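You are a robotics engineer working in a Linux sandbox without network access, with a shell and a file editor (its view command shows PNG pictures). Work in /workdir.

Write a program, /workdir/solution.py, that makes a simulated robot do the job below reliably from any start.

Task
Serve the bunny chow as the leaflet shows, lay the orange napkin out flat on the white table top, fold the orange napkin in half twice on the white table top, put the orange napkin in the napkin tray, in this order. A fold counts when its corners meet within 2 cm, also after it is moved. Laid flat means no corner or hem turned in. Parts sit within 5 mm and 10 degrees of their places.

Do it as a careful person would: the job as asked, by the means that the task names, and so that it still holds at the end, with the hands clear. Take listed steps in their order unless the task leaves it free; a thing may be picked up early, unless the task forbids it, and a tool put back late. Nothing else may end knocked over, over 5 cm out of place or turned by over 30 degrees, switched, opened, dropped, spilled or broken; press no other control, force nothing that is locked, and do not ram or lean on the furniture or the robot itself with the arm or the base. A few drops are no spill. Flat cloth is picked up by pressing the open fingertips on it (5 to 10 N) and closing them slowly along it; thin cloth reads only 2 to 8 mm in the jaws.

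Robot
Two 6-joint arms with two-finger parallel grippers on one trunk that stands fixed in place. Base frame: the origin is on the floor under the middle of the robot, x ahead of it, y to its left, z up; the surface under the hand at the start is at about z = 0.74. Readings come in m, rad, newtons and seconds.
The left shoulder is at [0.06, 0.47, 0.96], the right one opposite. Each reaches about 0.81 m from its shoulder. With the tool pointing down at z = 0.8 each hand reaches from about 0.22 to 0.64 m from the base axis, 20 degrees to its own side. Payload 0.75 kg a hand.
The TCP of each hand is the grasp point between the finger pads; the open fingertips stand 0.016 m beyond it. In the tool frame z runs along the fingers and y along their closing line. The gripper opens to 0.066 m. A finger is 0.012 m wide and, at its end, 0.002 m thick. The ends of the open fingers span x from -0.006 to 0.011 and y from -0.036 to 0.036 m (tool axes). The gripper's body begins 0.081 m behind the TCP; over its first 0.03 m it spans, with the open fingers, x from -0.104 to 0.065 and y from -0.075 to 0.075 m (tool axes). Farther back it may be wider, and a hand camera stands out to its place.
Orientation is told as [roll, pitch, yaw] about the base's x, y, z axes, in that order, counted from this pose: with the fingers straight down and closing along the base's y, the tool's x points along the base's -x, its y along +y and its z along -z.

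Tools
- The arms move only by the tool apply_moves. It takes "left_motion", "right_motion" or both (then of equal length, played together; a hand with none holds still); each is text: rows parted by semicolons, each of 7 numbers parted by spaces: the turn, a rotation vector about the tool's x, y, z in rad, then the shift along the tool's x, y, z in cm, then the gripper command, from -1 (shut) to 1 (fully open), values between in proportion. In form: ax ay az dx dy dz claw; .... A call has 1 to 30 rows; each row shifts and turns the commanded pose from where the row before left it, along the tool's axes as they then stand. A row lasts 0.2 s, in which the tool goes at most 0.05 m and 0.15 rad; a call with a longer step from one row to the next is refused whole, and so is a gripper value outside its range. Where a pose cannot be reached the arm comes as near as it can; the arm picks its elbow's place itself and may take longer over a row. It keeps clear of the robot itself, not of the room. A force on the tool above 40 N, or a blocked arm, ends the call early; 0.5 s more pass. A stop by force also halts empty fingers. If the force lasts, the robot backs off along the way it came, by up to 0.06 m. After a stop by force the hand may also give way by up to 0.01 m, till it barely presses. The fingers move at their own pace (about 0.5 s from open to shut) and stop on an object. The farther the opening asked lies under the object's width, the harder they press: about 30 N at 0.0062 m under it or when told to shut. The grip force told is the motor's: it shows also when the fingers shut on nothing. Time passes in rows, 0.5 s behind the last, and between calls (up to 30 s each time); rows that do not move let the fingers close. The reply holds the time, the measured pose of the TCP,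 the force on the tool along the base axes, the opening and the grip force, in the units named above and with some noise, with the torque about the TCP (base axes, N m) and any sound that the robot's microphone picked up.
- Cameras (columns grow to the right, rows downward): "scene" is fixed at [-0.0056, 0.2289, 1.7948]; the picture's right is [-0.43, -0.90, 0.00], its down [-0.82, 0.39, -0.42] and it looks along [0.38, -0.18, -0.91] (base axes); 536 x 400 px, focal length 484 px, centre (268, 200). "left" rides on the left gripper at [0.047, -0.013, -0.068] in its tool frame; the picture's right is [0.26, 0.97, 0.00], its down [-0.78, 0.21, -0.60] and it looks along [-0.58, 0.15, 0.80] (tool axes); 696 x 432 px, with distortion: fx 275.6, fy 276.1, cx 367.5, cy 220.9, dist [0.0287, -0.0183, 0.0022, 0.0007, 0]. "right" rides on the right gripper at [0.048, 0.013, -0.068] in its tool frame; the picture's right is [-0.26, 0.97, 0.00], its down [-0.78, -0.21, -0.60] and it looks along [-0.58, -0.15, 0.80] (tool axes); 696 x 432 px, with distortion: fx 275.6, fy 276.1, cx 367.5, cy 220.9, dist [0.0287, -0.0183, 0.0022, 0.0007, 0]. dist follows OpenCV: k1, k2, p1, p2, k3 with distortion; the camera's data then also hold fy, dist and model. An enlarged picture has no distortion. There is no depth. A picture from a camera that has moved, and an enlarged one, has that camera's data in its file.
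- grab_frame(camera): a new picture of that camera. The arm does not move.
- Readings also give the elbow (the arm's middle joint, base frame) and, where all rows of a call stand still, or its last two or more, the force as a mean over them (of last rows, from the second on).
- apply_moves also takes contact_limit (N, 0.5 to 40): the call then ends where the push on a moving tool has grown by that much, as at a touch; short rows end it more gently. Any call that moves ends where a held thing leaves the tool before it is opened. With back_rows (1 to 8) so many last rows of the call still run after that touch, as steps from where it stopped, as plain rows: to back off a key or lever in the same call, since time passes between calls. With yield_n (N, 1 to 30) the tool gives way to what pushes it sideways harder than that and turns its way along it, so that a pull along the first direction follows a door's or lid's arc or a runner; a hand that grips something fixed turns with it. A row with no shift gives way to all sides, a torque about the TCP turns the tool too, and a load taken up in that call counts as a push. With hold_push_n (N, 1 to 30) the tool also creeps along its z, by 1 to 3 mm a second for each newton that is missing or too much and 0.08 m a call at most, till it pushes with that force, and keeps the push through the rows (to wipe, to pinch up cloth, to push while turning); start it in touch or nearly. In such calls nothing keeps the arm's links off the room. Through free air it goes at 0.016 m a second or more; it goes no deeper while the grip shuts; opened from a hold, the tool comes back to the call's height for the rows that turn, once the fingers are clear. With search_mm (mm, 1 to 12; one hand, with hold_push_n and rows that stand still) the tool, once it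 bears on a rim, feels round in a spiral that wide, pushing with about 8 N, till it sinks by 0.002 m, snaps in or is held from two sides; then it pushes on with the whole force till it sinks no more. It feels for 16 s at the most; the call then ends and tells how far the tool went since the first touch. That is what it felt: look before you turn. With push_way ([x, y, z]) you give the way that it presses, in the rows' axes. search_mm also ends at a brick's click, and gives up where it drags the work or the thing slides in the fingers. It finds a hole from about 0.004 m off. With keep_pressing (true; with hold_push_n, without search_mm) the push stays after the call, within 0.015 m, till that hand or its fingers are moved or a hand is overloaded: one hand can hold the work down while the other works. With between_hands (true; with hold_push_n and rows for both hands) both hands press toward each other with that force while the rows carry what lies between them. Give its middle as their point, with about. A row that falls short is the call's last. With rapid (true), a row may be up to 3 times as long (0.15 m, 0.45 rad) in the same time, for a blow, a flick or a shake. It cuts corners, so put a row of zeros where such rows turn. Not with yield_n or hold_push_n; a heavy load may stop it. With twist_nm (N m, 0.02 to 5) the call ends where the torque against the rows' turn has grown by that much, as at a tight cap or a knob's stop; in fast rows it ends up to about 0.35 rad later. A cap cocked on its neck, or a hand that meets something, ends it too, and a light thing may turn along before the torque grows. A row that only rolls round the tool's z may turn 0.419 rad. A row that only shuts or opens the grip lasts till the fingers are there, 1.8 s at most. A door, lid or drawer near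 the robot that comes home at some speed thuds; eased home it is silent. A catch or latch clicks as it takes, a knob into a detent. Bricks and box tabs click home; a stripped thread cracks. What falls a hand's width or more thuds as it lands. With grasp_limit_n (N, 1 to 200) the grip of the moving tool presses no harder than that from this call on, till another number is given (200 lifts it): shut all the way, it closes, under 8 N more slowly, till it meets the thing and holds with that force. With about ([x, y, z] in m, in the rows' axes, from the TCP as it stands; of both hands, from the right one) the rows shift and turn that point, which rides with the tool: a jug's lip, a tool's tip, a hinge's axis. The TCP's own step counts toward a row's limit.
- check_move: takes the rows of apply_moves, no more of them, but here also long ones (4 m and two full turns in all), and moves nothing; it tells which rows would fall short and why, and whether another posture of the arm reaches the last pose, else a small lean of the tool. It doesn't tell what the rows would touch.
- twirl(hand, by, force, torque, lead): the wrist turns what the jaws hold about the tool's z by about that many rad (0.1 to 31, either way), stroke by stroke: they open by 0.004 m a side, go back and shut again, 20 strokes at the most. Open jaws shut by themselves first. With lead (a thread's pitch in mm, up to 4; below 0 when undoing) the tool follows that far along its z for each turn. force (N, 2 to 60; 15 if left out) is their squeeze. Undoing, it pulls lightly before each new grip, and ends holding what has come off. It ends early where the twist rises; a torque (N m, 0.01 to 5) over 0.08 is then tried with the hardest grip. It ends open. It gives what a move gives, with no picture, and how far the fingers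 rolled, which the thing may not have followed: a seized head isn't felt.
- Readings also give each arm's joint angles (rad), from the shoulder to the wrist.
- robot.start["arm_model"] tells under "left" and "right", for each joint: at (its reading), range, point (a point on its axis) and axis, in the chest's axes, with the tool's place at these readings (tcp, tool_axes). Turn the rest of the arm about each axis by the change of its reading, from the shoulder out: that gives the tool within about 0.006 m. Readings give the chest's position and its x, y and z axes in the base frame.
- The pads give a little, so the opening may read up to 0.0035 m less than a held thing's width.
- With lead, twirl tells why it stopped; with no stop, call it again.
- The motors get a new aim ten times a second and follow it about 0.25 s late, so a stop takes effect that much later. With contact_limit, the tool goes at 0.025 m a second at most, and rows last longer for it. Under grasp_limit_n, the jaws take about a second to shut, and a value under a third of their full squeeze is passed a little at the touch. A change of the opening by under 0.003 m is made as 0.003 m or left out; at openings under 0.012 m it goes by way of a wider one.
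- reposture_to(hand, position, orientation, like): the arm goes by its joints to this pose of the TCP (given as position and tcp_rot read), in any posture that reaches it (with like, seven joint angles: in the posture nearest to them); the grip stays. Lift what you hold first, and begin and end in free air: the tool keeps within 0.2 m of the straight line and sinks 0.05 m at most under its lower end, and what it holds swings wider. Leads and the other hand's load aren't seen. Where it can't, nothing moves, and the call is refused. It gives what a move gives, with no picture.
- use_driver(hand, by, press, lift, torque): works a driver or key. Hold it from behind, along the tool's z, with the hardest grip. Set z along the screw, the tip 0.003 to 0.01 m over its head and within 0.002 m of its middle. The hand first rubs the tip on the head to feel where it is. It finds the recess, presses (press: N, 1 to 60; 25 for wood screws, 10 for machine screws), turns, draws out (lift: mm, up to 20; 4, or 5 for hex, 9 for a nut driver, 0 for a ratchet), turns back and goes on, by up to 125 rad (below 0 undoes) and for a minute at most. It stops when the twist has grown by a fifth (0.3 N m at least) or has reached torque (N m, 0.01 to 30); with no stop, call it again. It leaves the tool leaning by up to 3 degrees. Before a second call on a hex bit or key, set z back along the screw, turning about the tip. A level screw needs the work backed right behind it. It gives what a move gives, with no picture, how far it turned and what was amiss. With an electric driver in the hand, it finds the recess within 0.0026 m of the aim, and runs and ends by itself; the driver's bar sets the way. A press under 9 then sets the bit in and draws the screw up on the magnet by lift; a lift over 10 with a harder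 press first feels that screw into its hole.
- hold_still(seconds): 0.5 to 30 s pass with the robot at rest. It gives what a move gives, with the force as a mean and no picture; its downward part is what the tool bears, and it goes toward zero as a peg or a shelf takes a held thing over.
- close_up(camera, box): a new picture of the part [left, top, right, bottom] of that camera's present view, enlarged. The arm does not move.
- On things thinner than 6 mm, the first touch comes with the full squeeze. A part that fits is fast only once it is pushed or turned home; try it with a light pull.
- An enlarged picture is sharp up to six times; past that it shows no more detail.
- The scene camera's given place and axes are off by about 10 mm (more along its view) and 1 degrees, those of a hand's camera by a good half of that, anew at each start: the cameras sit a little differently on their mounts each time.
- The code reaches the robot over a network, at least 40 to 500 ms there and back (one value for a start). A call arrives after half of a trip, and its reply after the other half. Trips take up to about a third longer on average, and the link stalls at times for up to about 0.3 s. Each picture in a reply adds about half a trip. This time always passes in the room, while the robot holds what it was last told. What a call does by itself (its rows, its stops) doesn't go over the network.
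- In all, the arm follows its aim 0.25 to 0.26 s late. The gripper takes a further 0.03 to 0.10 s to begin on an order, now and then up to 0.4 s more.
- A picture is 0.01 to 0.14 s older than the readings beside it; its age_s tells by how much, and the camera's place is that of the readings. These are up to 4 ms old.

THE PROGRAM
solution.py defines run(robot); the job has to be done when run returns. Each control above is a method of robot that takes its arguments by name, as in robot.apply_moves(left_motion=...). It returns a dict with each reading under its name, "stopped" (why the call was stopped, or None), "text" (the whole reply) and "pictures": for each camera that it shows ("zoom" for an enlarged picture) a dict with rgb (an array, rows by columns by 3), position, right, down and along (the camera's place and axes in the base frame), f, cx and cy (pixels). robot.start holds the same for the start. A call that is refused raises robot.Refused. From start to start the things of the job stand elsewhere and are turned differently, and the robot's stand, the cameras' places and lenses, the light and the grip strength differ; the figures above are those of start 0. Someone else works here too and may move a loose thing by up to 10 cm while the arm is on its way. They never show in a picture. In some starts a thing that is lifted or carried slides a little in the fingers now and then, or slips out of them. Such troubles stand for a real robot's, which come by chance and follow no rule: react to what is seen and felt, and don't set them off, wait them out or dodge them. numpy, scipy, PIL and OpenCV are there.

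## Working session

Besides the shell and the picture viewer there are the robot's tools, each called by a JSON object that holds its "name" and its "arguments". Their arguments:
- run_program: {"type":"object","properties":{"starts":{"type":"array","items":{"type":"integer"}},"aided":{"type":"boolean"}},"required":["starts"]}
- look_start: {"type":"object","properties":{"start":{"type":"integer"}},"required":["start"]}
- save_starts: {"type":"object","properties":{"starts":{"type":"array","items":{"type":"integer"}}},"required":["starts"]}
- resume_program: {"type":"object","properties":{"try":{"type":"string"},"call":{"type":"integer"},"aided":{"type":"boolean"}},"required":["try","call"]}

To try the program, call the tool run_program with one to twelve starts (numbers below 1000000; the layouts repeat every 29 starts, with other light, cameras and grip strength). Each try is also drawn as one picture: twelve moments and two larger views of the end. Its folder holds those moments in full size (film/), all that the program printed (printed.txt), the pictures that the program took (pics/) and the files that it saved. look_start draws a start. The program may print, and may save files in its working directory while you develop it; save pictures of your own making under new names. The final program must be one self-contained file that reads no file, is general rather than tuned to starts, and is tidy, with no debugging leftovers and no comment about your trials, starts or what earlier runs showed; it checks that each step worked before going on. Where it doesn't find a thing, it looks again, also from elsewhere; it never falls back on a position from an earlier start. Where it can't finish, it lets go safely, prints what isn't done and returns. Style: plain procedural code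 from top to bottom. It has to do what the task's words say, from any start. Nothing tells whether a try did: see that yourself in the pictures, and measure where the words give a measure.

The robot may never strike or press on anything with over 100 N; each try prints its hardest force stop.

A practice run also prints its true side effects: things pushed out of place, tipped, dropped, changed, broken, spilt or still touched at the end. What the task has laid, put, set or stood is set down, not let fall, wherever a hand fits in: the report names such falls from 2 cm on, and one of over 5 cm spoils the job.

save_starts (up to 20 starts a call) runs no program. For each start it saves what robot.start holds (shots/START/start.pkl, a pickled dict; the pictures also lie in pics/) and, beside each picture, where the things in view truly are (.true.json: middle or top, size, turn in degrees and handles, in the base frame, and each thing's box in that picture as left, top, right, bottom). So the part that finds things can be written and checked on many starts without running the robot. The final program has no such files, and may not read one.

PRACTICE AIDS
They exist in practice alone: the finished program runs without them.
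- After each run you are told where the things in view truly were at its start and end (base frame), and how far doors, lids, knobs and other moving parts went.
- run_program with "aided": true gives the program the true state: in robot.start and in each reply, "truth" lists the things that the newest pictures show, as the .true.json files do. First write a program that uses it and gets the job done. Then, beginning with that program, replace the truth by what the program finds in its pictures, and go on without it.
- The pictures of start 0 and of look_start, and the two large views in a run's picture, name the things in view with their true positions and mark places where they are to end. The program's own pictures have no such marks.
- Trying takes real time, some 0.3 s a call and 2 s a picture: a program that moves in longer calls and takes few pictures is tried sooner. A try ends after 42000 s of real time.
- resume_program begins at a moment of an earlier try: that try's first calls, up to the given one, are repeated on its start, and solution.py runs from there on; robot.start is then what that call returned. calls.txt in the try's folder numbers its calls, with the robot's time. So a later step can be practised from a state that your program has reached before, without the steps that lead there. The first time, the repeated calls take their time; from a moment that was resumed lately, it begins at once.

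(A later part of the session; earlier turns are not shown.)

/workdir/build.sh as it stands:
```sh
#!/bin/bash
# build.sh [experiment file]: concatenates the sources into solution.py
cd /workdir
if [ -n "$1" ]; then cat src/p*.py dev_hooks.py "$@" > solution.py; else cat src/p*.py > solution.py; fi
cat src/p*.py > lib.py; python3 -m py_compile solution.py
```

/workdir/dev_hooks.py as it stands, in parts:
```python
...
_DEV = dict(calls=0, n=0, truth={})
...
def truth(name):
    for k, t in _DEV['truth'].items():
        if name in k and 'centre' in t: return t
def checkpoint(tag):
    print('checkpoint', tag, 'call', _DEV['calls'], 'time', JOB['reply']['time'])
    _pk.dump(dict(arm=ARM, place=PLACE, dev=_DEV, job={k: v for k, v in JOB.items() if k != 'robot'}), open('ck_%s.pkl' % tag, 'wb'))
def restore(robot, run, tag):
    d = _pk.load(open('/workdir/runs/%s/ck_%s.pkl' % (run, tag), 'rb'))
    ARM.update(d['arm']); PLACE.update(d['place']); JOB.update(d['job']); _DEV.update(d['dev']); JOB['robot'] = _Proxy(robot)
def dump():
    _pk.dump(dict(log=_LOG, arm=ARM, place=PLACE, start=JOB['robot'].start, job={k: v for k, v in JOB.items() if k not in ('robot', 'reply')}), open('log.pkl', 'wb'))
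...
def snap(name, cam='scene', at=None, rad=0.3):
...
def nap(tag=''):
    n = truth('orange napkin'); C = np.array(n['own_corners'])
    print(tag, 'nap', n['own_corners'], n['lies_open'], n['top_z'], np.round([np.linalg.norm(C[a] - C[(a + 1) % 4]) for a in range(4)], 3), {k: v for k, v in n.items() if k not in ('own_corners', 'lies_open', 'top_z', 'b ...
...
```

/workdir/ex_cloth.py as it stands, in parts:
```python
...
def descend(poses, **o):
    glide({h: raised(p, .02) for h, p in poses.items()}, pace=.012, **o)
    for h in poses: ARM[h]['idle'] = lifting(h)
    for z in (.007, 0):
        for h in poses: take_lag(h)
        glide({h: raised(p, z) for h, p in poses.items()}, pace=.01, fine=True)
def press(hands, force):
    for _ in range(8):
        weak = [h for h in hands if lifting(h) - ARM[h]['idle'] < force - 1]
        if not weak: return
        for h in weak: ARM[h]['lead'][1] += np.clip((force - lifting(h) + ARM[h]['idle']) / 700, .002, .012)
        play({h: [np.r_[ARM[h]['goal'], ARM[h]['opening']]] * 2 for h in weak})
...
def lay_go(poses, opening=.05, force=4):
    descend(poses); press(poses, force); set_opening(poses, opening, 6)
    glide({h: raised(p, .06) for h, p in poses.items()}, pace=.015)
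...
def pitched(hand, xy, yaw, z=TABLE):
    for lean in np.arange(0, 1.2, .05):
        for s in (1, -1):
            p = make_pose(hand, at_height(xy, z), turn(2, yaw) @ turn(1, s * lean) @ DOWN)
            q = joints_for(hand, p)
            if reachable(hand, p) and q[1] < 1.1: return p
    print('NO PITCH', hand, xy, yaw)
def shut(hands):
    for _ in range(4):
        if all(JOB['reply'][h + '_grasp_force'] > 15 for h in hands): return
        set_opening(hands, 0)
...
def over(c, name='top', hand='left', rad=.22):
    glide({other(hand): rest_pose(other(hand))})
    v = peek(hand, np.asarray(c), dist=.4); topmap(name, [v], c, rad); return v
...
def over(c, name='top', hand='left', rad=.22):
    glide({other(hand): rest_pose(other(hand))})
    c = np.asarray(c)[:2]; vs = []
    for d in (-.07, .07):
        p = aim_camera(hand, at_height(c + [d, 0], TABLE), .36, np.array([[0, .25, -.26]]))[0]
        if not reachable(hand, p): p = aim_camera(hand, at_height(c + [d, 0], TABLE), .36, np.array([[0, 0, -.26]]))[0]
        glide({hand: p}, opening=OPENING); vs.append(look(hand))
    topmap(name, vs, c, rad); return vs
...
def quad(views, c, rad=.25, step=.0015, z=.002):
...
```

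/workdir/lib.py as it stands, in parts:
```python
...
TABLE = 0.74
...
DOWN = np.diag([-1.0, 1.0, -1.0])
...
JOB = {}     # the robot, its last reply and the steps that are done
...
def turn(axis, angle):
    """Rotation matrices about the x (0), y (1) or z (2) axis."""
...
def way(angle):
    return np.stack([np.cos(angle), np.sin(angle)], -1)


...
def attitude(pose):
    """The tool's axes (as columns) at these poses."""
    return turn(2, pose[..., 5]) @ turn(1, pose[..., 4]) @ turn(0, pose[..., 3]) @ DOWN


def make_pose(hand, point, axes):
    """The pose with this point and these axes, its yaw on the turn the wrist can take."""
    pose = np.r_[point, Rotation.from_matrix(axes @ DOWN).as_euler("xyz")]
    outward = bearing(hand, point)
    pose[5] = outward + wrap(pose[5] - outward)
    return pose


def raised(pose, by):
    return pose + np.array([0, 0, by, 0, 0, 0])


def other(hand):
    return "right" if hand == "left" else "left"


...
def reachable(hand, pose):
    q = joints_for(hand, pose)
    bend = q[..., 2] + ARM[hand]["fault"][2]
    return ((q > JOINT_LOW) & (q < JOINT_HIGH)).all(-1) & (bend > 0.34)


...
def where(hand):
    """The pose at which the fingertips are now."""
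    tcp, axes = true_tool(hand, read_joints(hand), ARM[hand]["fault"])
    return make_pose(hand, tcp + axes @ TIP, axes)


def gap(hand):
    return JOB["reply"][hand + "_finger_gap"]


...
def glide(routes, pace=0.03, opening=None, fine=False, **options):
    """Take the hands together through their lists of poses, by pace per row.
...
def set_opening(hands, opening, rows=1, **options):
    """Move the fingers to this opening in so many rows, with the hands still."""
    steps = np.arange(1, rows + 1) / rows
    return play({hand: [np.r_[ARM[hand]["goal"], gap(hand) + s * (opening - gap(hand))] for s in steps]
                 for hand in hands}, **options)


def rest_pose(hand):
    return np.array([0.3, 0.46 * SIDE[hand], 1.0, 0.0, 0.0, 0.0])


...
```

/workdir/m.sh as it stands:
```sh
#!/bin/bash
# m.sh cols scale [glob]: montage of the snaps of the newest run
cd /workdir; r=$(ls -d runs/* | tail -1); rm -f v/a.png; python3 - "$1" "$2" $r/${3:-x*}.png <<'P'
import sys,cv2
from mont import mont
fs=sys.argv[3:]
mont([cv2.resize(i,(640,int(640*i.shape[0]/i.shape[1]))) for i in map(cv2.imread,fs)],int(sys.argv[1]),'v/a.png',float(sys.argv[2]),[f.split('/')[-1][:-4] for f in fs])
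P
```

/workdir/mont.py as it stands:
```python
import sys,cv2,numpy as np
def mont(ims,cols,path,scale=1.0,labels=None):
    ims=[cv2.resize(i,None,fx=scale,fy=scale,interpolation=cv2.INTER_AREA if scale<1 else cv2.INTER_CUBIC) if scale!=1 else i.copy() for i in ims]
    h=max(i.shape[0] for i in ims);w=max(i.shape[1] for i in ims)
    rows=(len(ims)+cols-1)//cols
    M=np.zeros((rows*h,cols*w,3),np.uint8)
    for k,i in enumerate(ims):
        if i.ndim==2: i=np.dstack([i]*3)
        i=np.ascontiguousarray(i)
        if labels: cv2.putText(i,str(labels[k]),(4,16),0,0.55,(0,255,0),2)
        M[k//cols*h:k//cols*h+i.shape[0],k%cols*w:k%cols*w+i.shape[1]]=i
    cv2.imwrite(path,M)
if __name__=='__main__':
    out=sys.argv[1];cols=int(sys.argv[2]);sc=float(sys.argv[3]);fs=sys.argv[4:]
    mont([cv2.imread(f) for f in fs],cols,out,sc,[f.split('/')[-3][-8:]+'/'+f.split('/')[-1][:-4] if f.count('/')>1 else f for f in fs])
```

View /workdir/v/a.png

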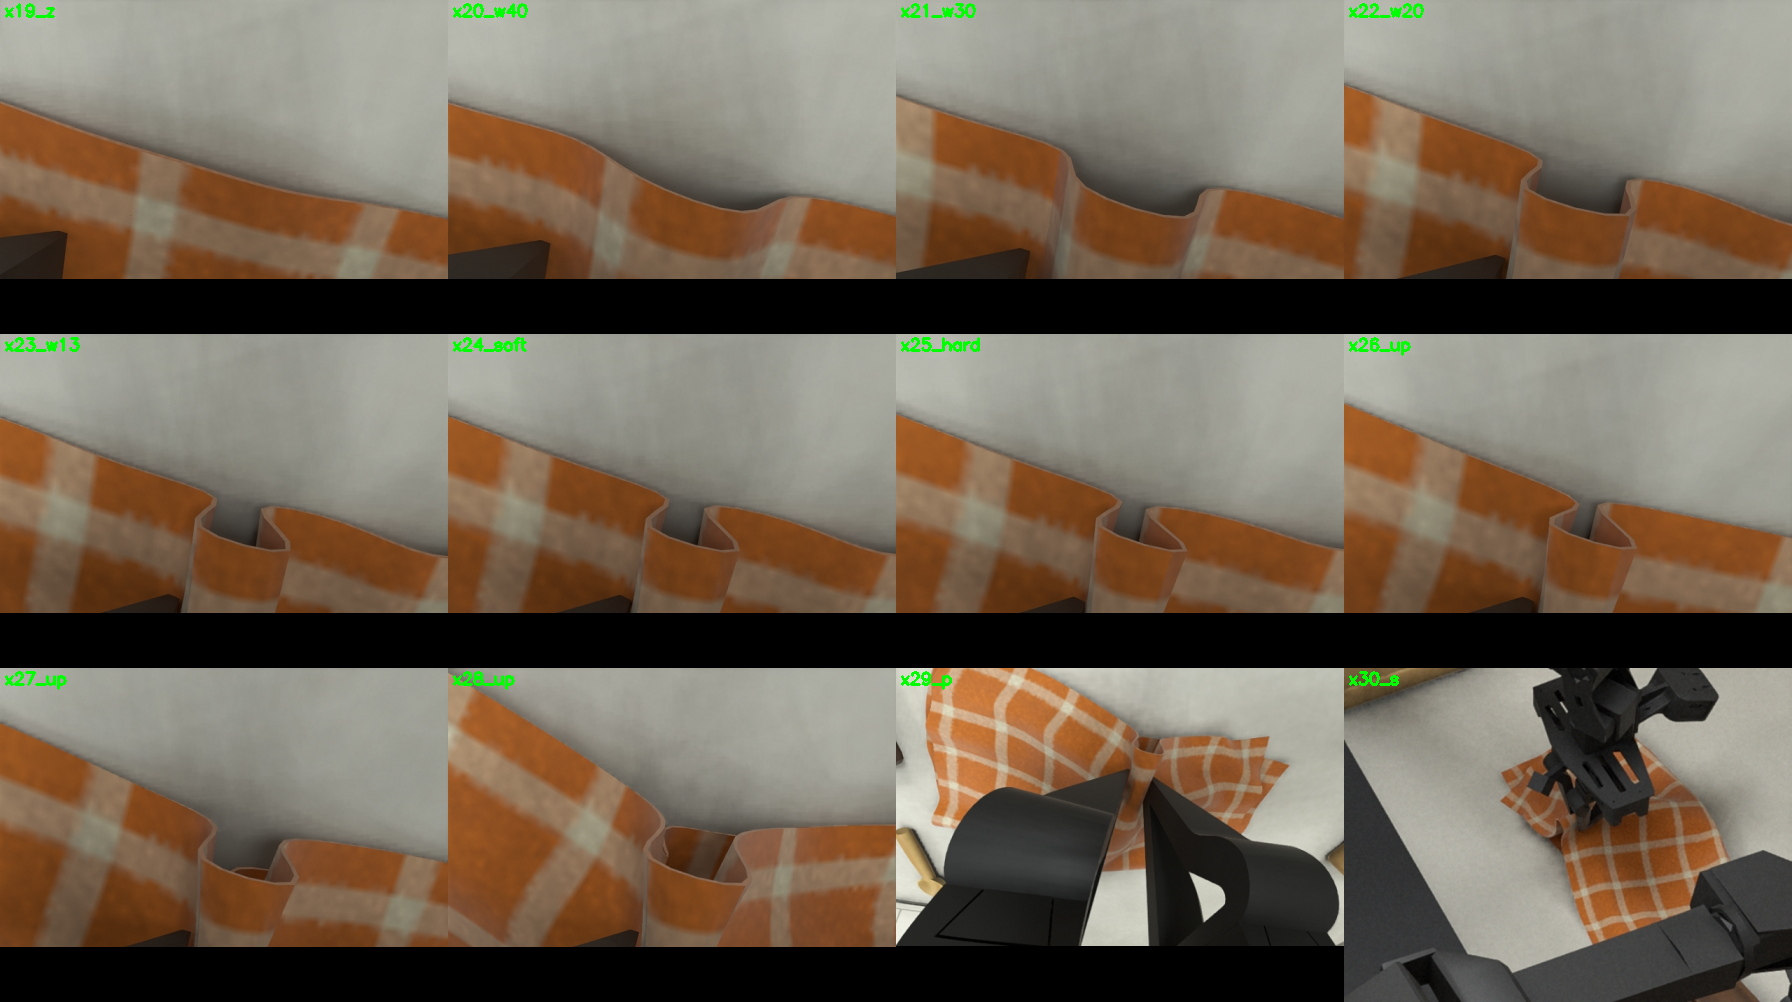

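```bash
cd /workdir; cat >> ex_cloth.py <<'E'
def corners(): return np.array(truth('orange napkin')['own_corners'])
def zoom(h,name='z',box=(270,40,490,205)):
    p=JOB['robot'].close_up(camera=h,box=list(box))['pictures']['zoom'];_DEV['n']+=1;cv2.imwrite('x%02d_%s.png'%(_DEV['n'],name),p['rgb'][...,::-1])
E
cat > e3.py <<'E'
def run(robot):
    restore(robot,'031_start22','f1')
    try:
        m=np.array([.383,-.025,.75])
        for h,xy,yaw,o in(('left',[.365,.114-.012],0,.044),('right',np.array([.334,-.172])+way(.78)*.012,-.78,.05),('left',[.323+.012,-.03],-np.pi/2,.044)):
            glide({other(h):rest_pose(other(h))})
            P={h:pitched(h,xy,yaw)};glide({h:[raised(P[h],.1),raised(P[h],.06)]},opening=o)
            descend(P);press(P,8);zoom(h);print('TEST',h,((where(h)-P[h])*1e3).round(1))
            set_opening([h],.013,8);zoom(h)
            set_opening([h],0,2);shut([h]);print(gap(h),corners().tolist());zoom(h)
            glide({h:raised(P[h],.08)},pace=.01);print(gap(h),corners().tolist());snap('p',h)
            lay_go(P,o,2)
        over(m)
    finally: dump()
E
./build.sh ex_cloth.py e3.py
```

```text
(no output)
```

{"name": "resume_program", "arguments": {"try": "031_start22", "call": 245, "aided": true}}

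```text
start 22: the program ran to its end; ended at 441 s after 62 calls; force stops 0; side effects: none; picture: runs/035_start22/film.png
truly, at the start (base frame, m): serving board middle [0.325, -0.299, 0.748], turned -81.0 degrees; curry-filled loaf middle [0.277, -0.521, 0.77], turned -167.0 degrees; bread plug middle [0.429, -0.491, 0.752], turned 92.0 degrees; sambal spoon middle [0.514, -0.201, 0.746], turned 0.0 degrees; carrot sambal dish middle [0.568, -0.402, 0.756], turned 98.0 degrees; chutney dish middle [0.485, -0.295, 0.756], turned -160.0 degrees; raita dish middle [0.476, -0.378, 0.756], turned -80.0 degrees; orange napkin middle [0.421, 0.041, 0.76], its own corners [[0.404, 0.067, 0.74], [0.37, 0.008, 0.746], [0.425, -0.1, 0.746], [0.503, 0.092, 0.741]], 31% lying open; white table top top [0.506, -0.06, 0.74], turned -90.0 degrees; tray top [0.304, 0.348, 0.745], turned -91.0 degrees; leaflet middle [0.705, -0.26, 0.873], turned -90.0 degrees; napkin tray middle [0.304, 0.348, 0.754], turned -91.0 degrees
truly, at the end (base frame, m): serving board middle [0.323, -0.304, 0.748], turned -80.0 degrees; curry-filled loaf middle [0.277, -0.521, 0.77], turned -167.0 degrees; bread plug middle [0.429, -0.491, 0.752], turned 92.0 degrees; carrot sambal dish middle [0.568, -0.402, 0.756], turned 98.0 degrees; raita dish middle [0.476, -0.378, 0.756], turned -80.0 degrees; orange napkin middle [0.362, -0.006, 0.745], its own corners [[0.316, 0.142, 0.744], [0.293, 0.098, 0.741], [0.276, -0.116, 0.741], [0.3, -0.144, 0.741]], 46% lying open; white table top top [0.506, -0.06, 0.74], turned -90.0 degrees; tray top [0.304, 0.348, 0.745], turned -91.0 degrees; napkin tray middle [0.304, 0.348, 0.754], turned -91.0 degrees
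TEST left [  1.9  -2.    1.7 -13.5  -8.1   0.1]
0.0022 [[0.344, 0.107, 0.749], [0.343, 0.102, 0.763], [0.333, -0.158, 0.741], [0.334, -0.152, 0.741]]
0.0022 [[0.333, 0.12, 0.812], [0.333, 0.11, 0.825], [0.329, -0.134, 0.741], [0.33, -0.127, 0.741]]
TEST right [-1.2  4.8  3.1  9.8  3.3  5.7]
0.0 [[0.327, 0.135, 0.743], [0.325, 0.102, 0.743], [0.313, -0.154, 0.742], [0.315, -0.148, 0.741]]
0.0 [[0.327, 0.135, 0.743], [0.325, 0.102, 0.743], [0.312, -0.155, 0.741], [0.314, -0.149, 0.741]]
TEST left [ 1.  -1.6  1.8  3.4 -7.1 -0.3]
0.0019 [[0.322, 0.132, 0.742], [0.318, 0.1, 0.742], [0.307, -0.159, 0.741], [0.317, -0.15, 0.741]]
0.0018 [[0.324, 0.136, 0.744], [0.304, 0.097, 0.741], [0.278, -0.106, 0.741], [0.309, -0.14, 0.743]]
```

```bash
cd /workdir; ./m.sh 4 .7
```

```text
(no output)
```

View /workdir/v/a.png

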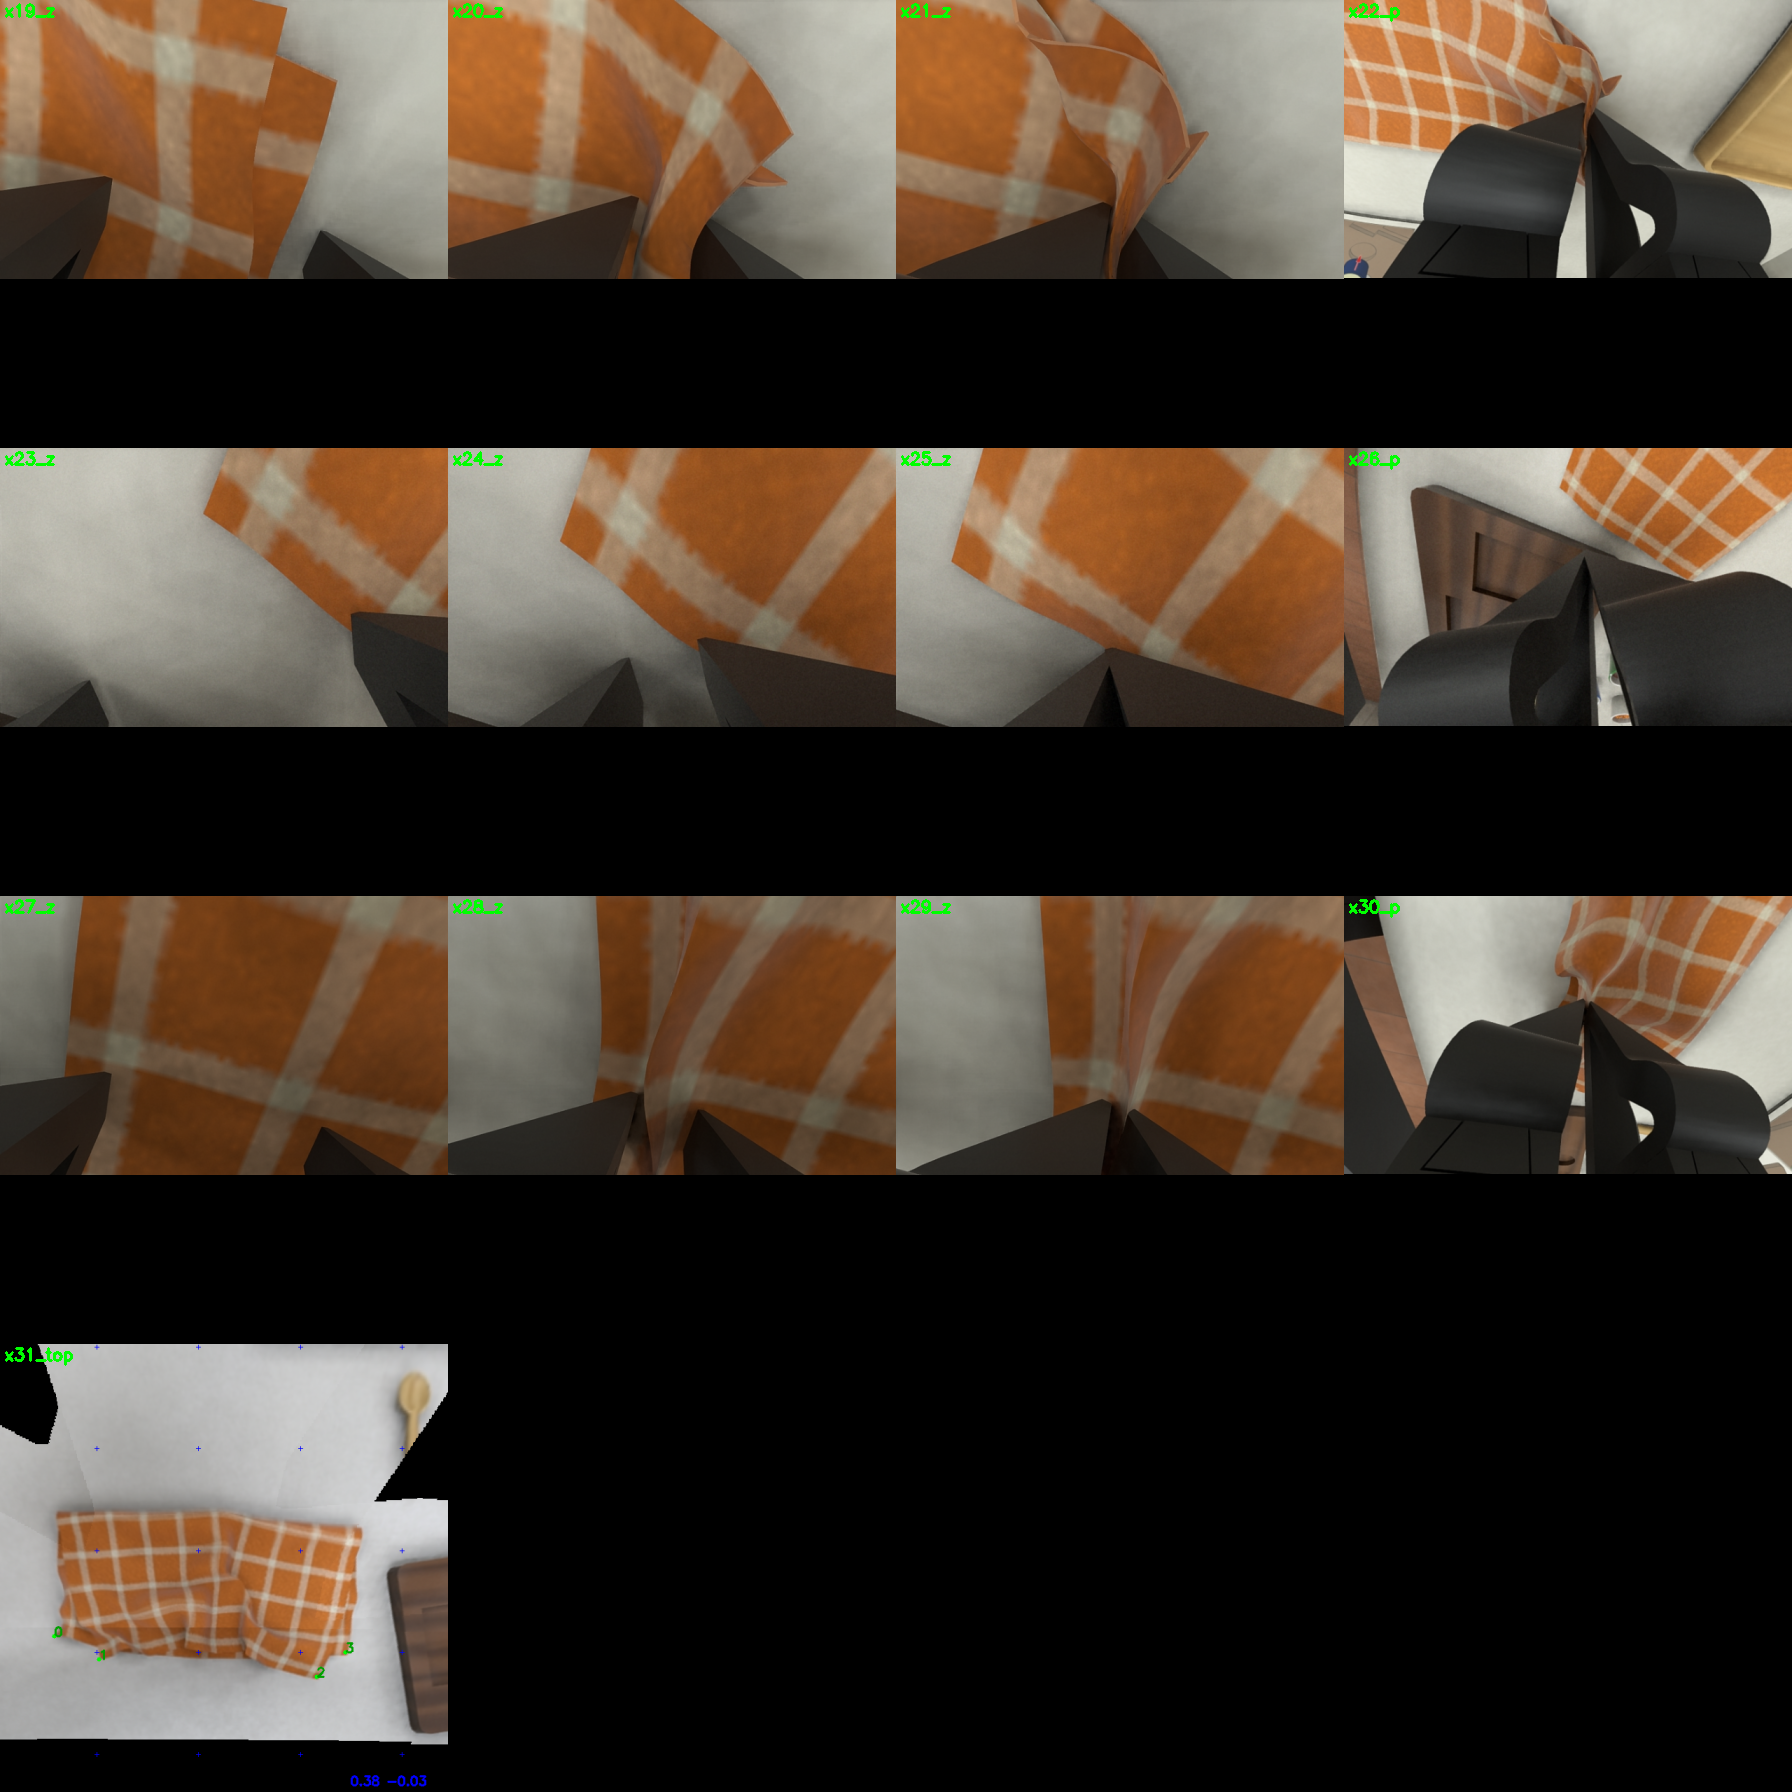

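```bash
cd /workdir; cat > m.sh <<'E'
#!/bin/bash
# m.sh cols height [glob]: montage of the snaps of the newest run
cd /workdir; r=$(ls -d runs/* | tail -1); rm -f v/a.png; python3 - "$1" "$2" $r/${3:-x*}.png <<'P'
import sys,cv2,numpy as np
fs=sys.argv[3:];n=int(sys.argv[1]);H=int(sys.argv[2]);ims=[]
for f in fs:
    i=cv2.imread(f);i=cv2.resize(i,(int(H*i.shape[1]/i.shape[0]),H),interpolation=cv2.INTER_AREA);cv2.putText(i,f.split('/')[-1][1:-4],(2,14),0,.5,(0,200,0),2);ims.append(i)
rows=[np.hstack(ims[k:k+n]) for k in range(0,len(ims),n)];W=max(r.shape[1] for r in rows)
cv2.imwrite('v/a.png',np.vstack([np.pad(r,((0,0),(0,W-r.shape[1]),(0,0))) for r in rows]))
P
E
cat >> ex_cloth.py <<'E'
def edge(h,P,o=.044,F=8):
    glide({h:[raised(P,.1),raised(P,.06)]},opening=o);descend({h:P});press([h],F)
    set_opening([h],.013,8);set_opening([h],0,2);shut([h]);print('edge',gap(h),((where(h)-P)*1e3).round(1))
E
cat > e3.py <<'E'
def run(robot):
    restore(robot,'031_start22','f1')
    try:
        m=np.array([.383,.02,.75]);h='left'
        P=pitched(h,[.398,.119-.014],0);edge(h,P);zoom(h)
        def go(x,y,z,r=0):
            p=make_pose(h,[x,y,TABLE+z],turn(0,r)@DOWN)
            while not reachable(h,p): p=make_pose(h,p[:3],turn(0,-.03)@attitude(p))
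            glide({h:p},pace=.015)
        go(.398,.11,.02);go(.35,.2,.02);C=nap();snap('p',h)
        y1=(C[2,1]+C[3,1])/2-.004;x1=(C[2,0]+C[3,0])/2+.068;y0=.2
        for f in(.5,1,1.5,2,2.4,2.8):
            s=(1-np.cos(f))/2;go(.35+s*(x1-.35),y0+s*(y1+.025-y0),.01+.11*np.sin(f));nap()
            if f in(1.5,2.4): snap('s',at=m,rad=.2)
        go(x1,y1+.025,.012);nap();snap('s',at=m,rad=.2);snap('p',h);checkpoint('pre')
        set_opening([h],.03);go(x1,y1+.0,.03);go(x1,y1,.1)
        nap();Q=quad(over(m),m);checkpoint('f2')
    finally: dump()
E
./build.sh ex_cloth.py e3.py
```

```text
(no output)
```

{"name": "resume_program", "arguments": {"try": "031_start22", "call": 245, "aided": true}}

```text
start 22: the program ran to its end; ended at 395 s after 30 calls; force stops 0; side effects: none; picture: runs/036_start22/film.png
truly, at the start (base frame, m): serving board middle [0.325, -0.299, 0.748], turned -81.0 degrees; curry-filled loaf middle [0.277, -0.521, 0.77], turned -167.0 degrees; bread plug middle [0.429, -0.491, 0.752], turned 92.0 degrees; sambal spoon middle [0.514, -0.201, 0.746], turned 0.0 degrees; carrot sambal dish middle [0.568, -0.402, 0.756], turned 98.0 degrees; chutney dish middle [0.485, -0.295, 0.756], turned -160.0 degrees; raita dish middle [0.476, -0.378, 0.756], turned -80.0 degrees; orange napkin middle [0.421, 0.041, 0.76], its own corners [[0.404, 0.067, 0.74], [0.37, 0.008, 0.746], [0.425, -0.1, 0.746], [0.503, 0.092, 0.741]], 31% lying open; white table top top [0.506, -0.06, 0.74], turned -90.0 degrees; tray top [0.304, 0.348, 0.745], turned -91.0 degrees; leaflet middle [0.705, -0.26, 0.873], turned -90.0 degrees; napkin tray middle [0.304, 0.348, 0.754], turned -91.0 degrees
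truly, at the end (base frame, m): serving board middle [0.325, -0.299, 0.748], turned -81.0 degrees; curry-filled loaf middle [0.277, -0.521, 0.77], turned -167.0 degrees; bread plug middle [0.429, -0.491, 0.752], turned 92.0 degrees; sambal spoon middle [0.514, -0.201, 0.746], turned 0.0 degrees; carrot sambal dish middle [0.568, -0.402, 0.756], turned 98.0 degrees; chutney dish middle [0.485, -0.295, 0.756], turned -160.0 degrees; raita dish middle [0.476, -0.378, 0.756], turned -80.0 degrees; orange napkin middle [0.369, 0.004, 0.745], its own corners [[0.323, -0.082, 0.753], [0.318, -0.084, 0.752], [0.31, -0.059, 0.742], [0.311, -0.054, 0.741]], 27% lying open; white table top top [0.506, -0.06, 0.74], turned -90.0 degrees; tray top [0.304, 0.348, 0.745], turned -91.0 degrees; napkin tray middle [0.304, 0.348, 0.754], turned -91.0 degrees
edge 0.0034 [  2.7  -5.1   2.  -12.5 -11.   -3.9]
 nap [[0.289, 0.228, 0.741], [0.29, 0.22, 0.743], [0.314, -0.061, 0.741], [0.313, -0.055, 0.741]] 0.47 0.77 [0.008 0.282 0.006 0.284] {}
 nap [[0.296, 0.226, 0.778], [0.292, 0.217, 0.785], [0.313, -0.058, 0.741], [0.312, -0.052, 0.741]] 0.45 0.811 [0.012 0.279 0.006 0.281] {}
 nap [[0.319, 0.194, 0.825], [0.302, 0.183, 0.835], [0.313, -0.058, 0.741], [0.313, -0.052, 0.741]] 0.39 0.855 [0.023 0.259 0.006 0.26 ] {}
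 nap [[0.331, 0.14, 0.845], [0.312, 0.13, 0.856], [0.313, -0.058, 0.741], [0.313, -0.052, 0.741]] 0.3 0.882 [0.024 0.22  0.006 0.219] {}
 nap [[0.339, 0.083, 0.834], [0.32, 0.074, 0.848], [0.313, -0.058, 0.741], [0.313, -0.052, 0.741]] 0.26 0.874 [0.025 0.17  0.006 0.166] {}
 nap [[0.345, 0.045, 0.806], [0.331, 0.039, 0.819], [0.313, -0.058, 0.741], [0.313, -0.052, 0.741]] 0.24 0.84 [0.02  0.126 0.006 0.121] {}
 nap [[0.343, 0.021, 0.767], [0.327, 0.011, 0.781], [0.312, -0.059, 0.741], [0.312, -0.054, 0.741]] 0.24 0.801 [0.023 0.082 0.005 0.085] {}
 nap [[0.332, 0.002, 0.743], [0.323, -0.011, 0.766], [0.31, -0.059, 0.744], [0.311, -0.054, 0.742]] 0.24 0.777 [0.028 0.054 0.005 0.06 ] {}
checkpoint pre call 267 time 385.8
 nap [[0.323, -0.082, 0.753], [0.318, -0.084, 0.752], [0.31, -0.059, 0.742], [0.311, -0.054, 0.741]] 0.27 0.761 [0.005 0.028 0.005 0.033] {}
quad [[0.4315, 0.082], [0.283, 0.061], [0.3205, -0.089], [0.451, -0.0725]] [0.15  0.155 0.132 0.156] area 0.256
checkpoint f2 call 275 time 394.8
```

```bash
cd /workdir; ./m.sh 4 300
```

```text
(no output)
```

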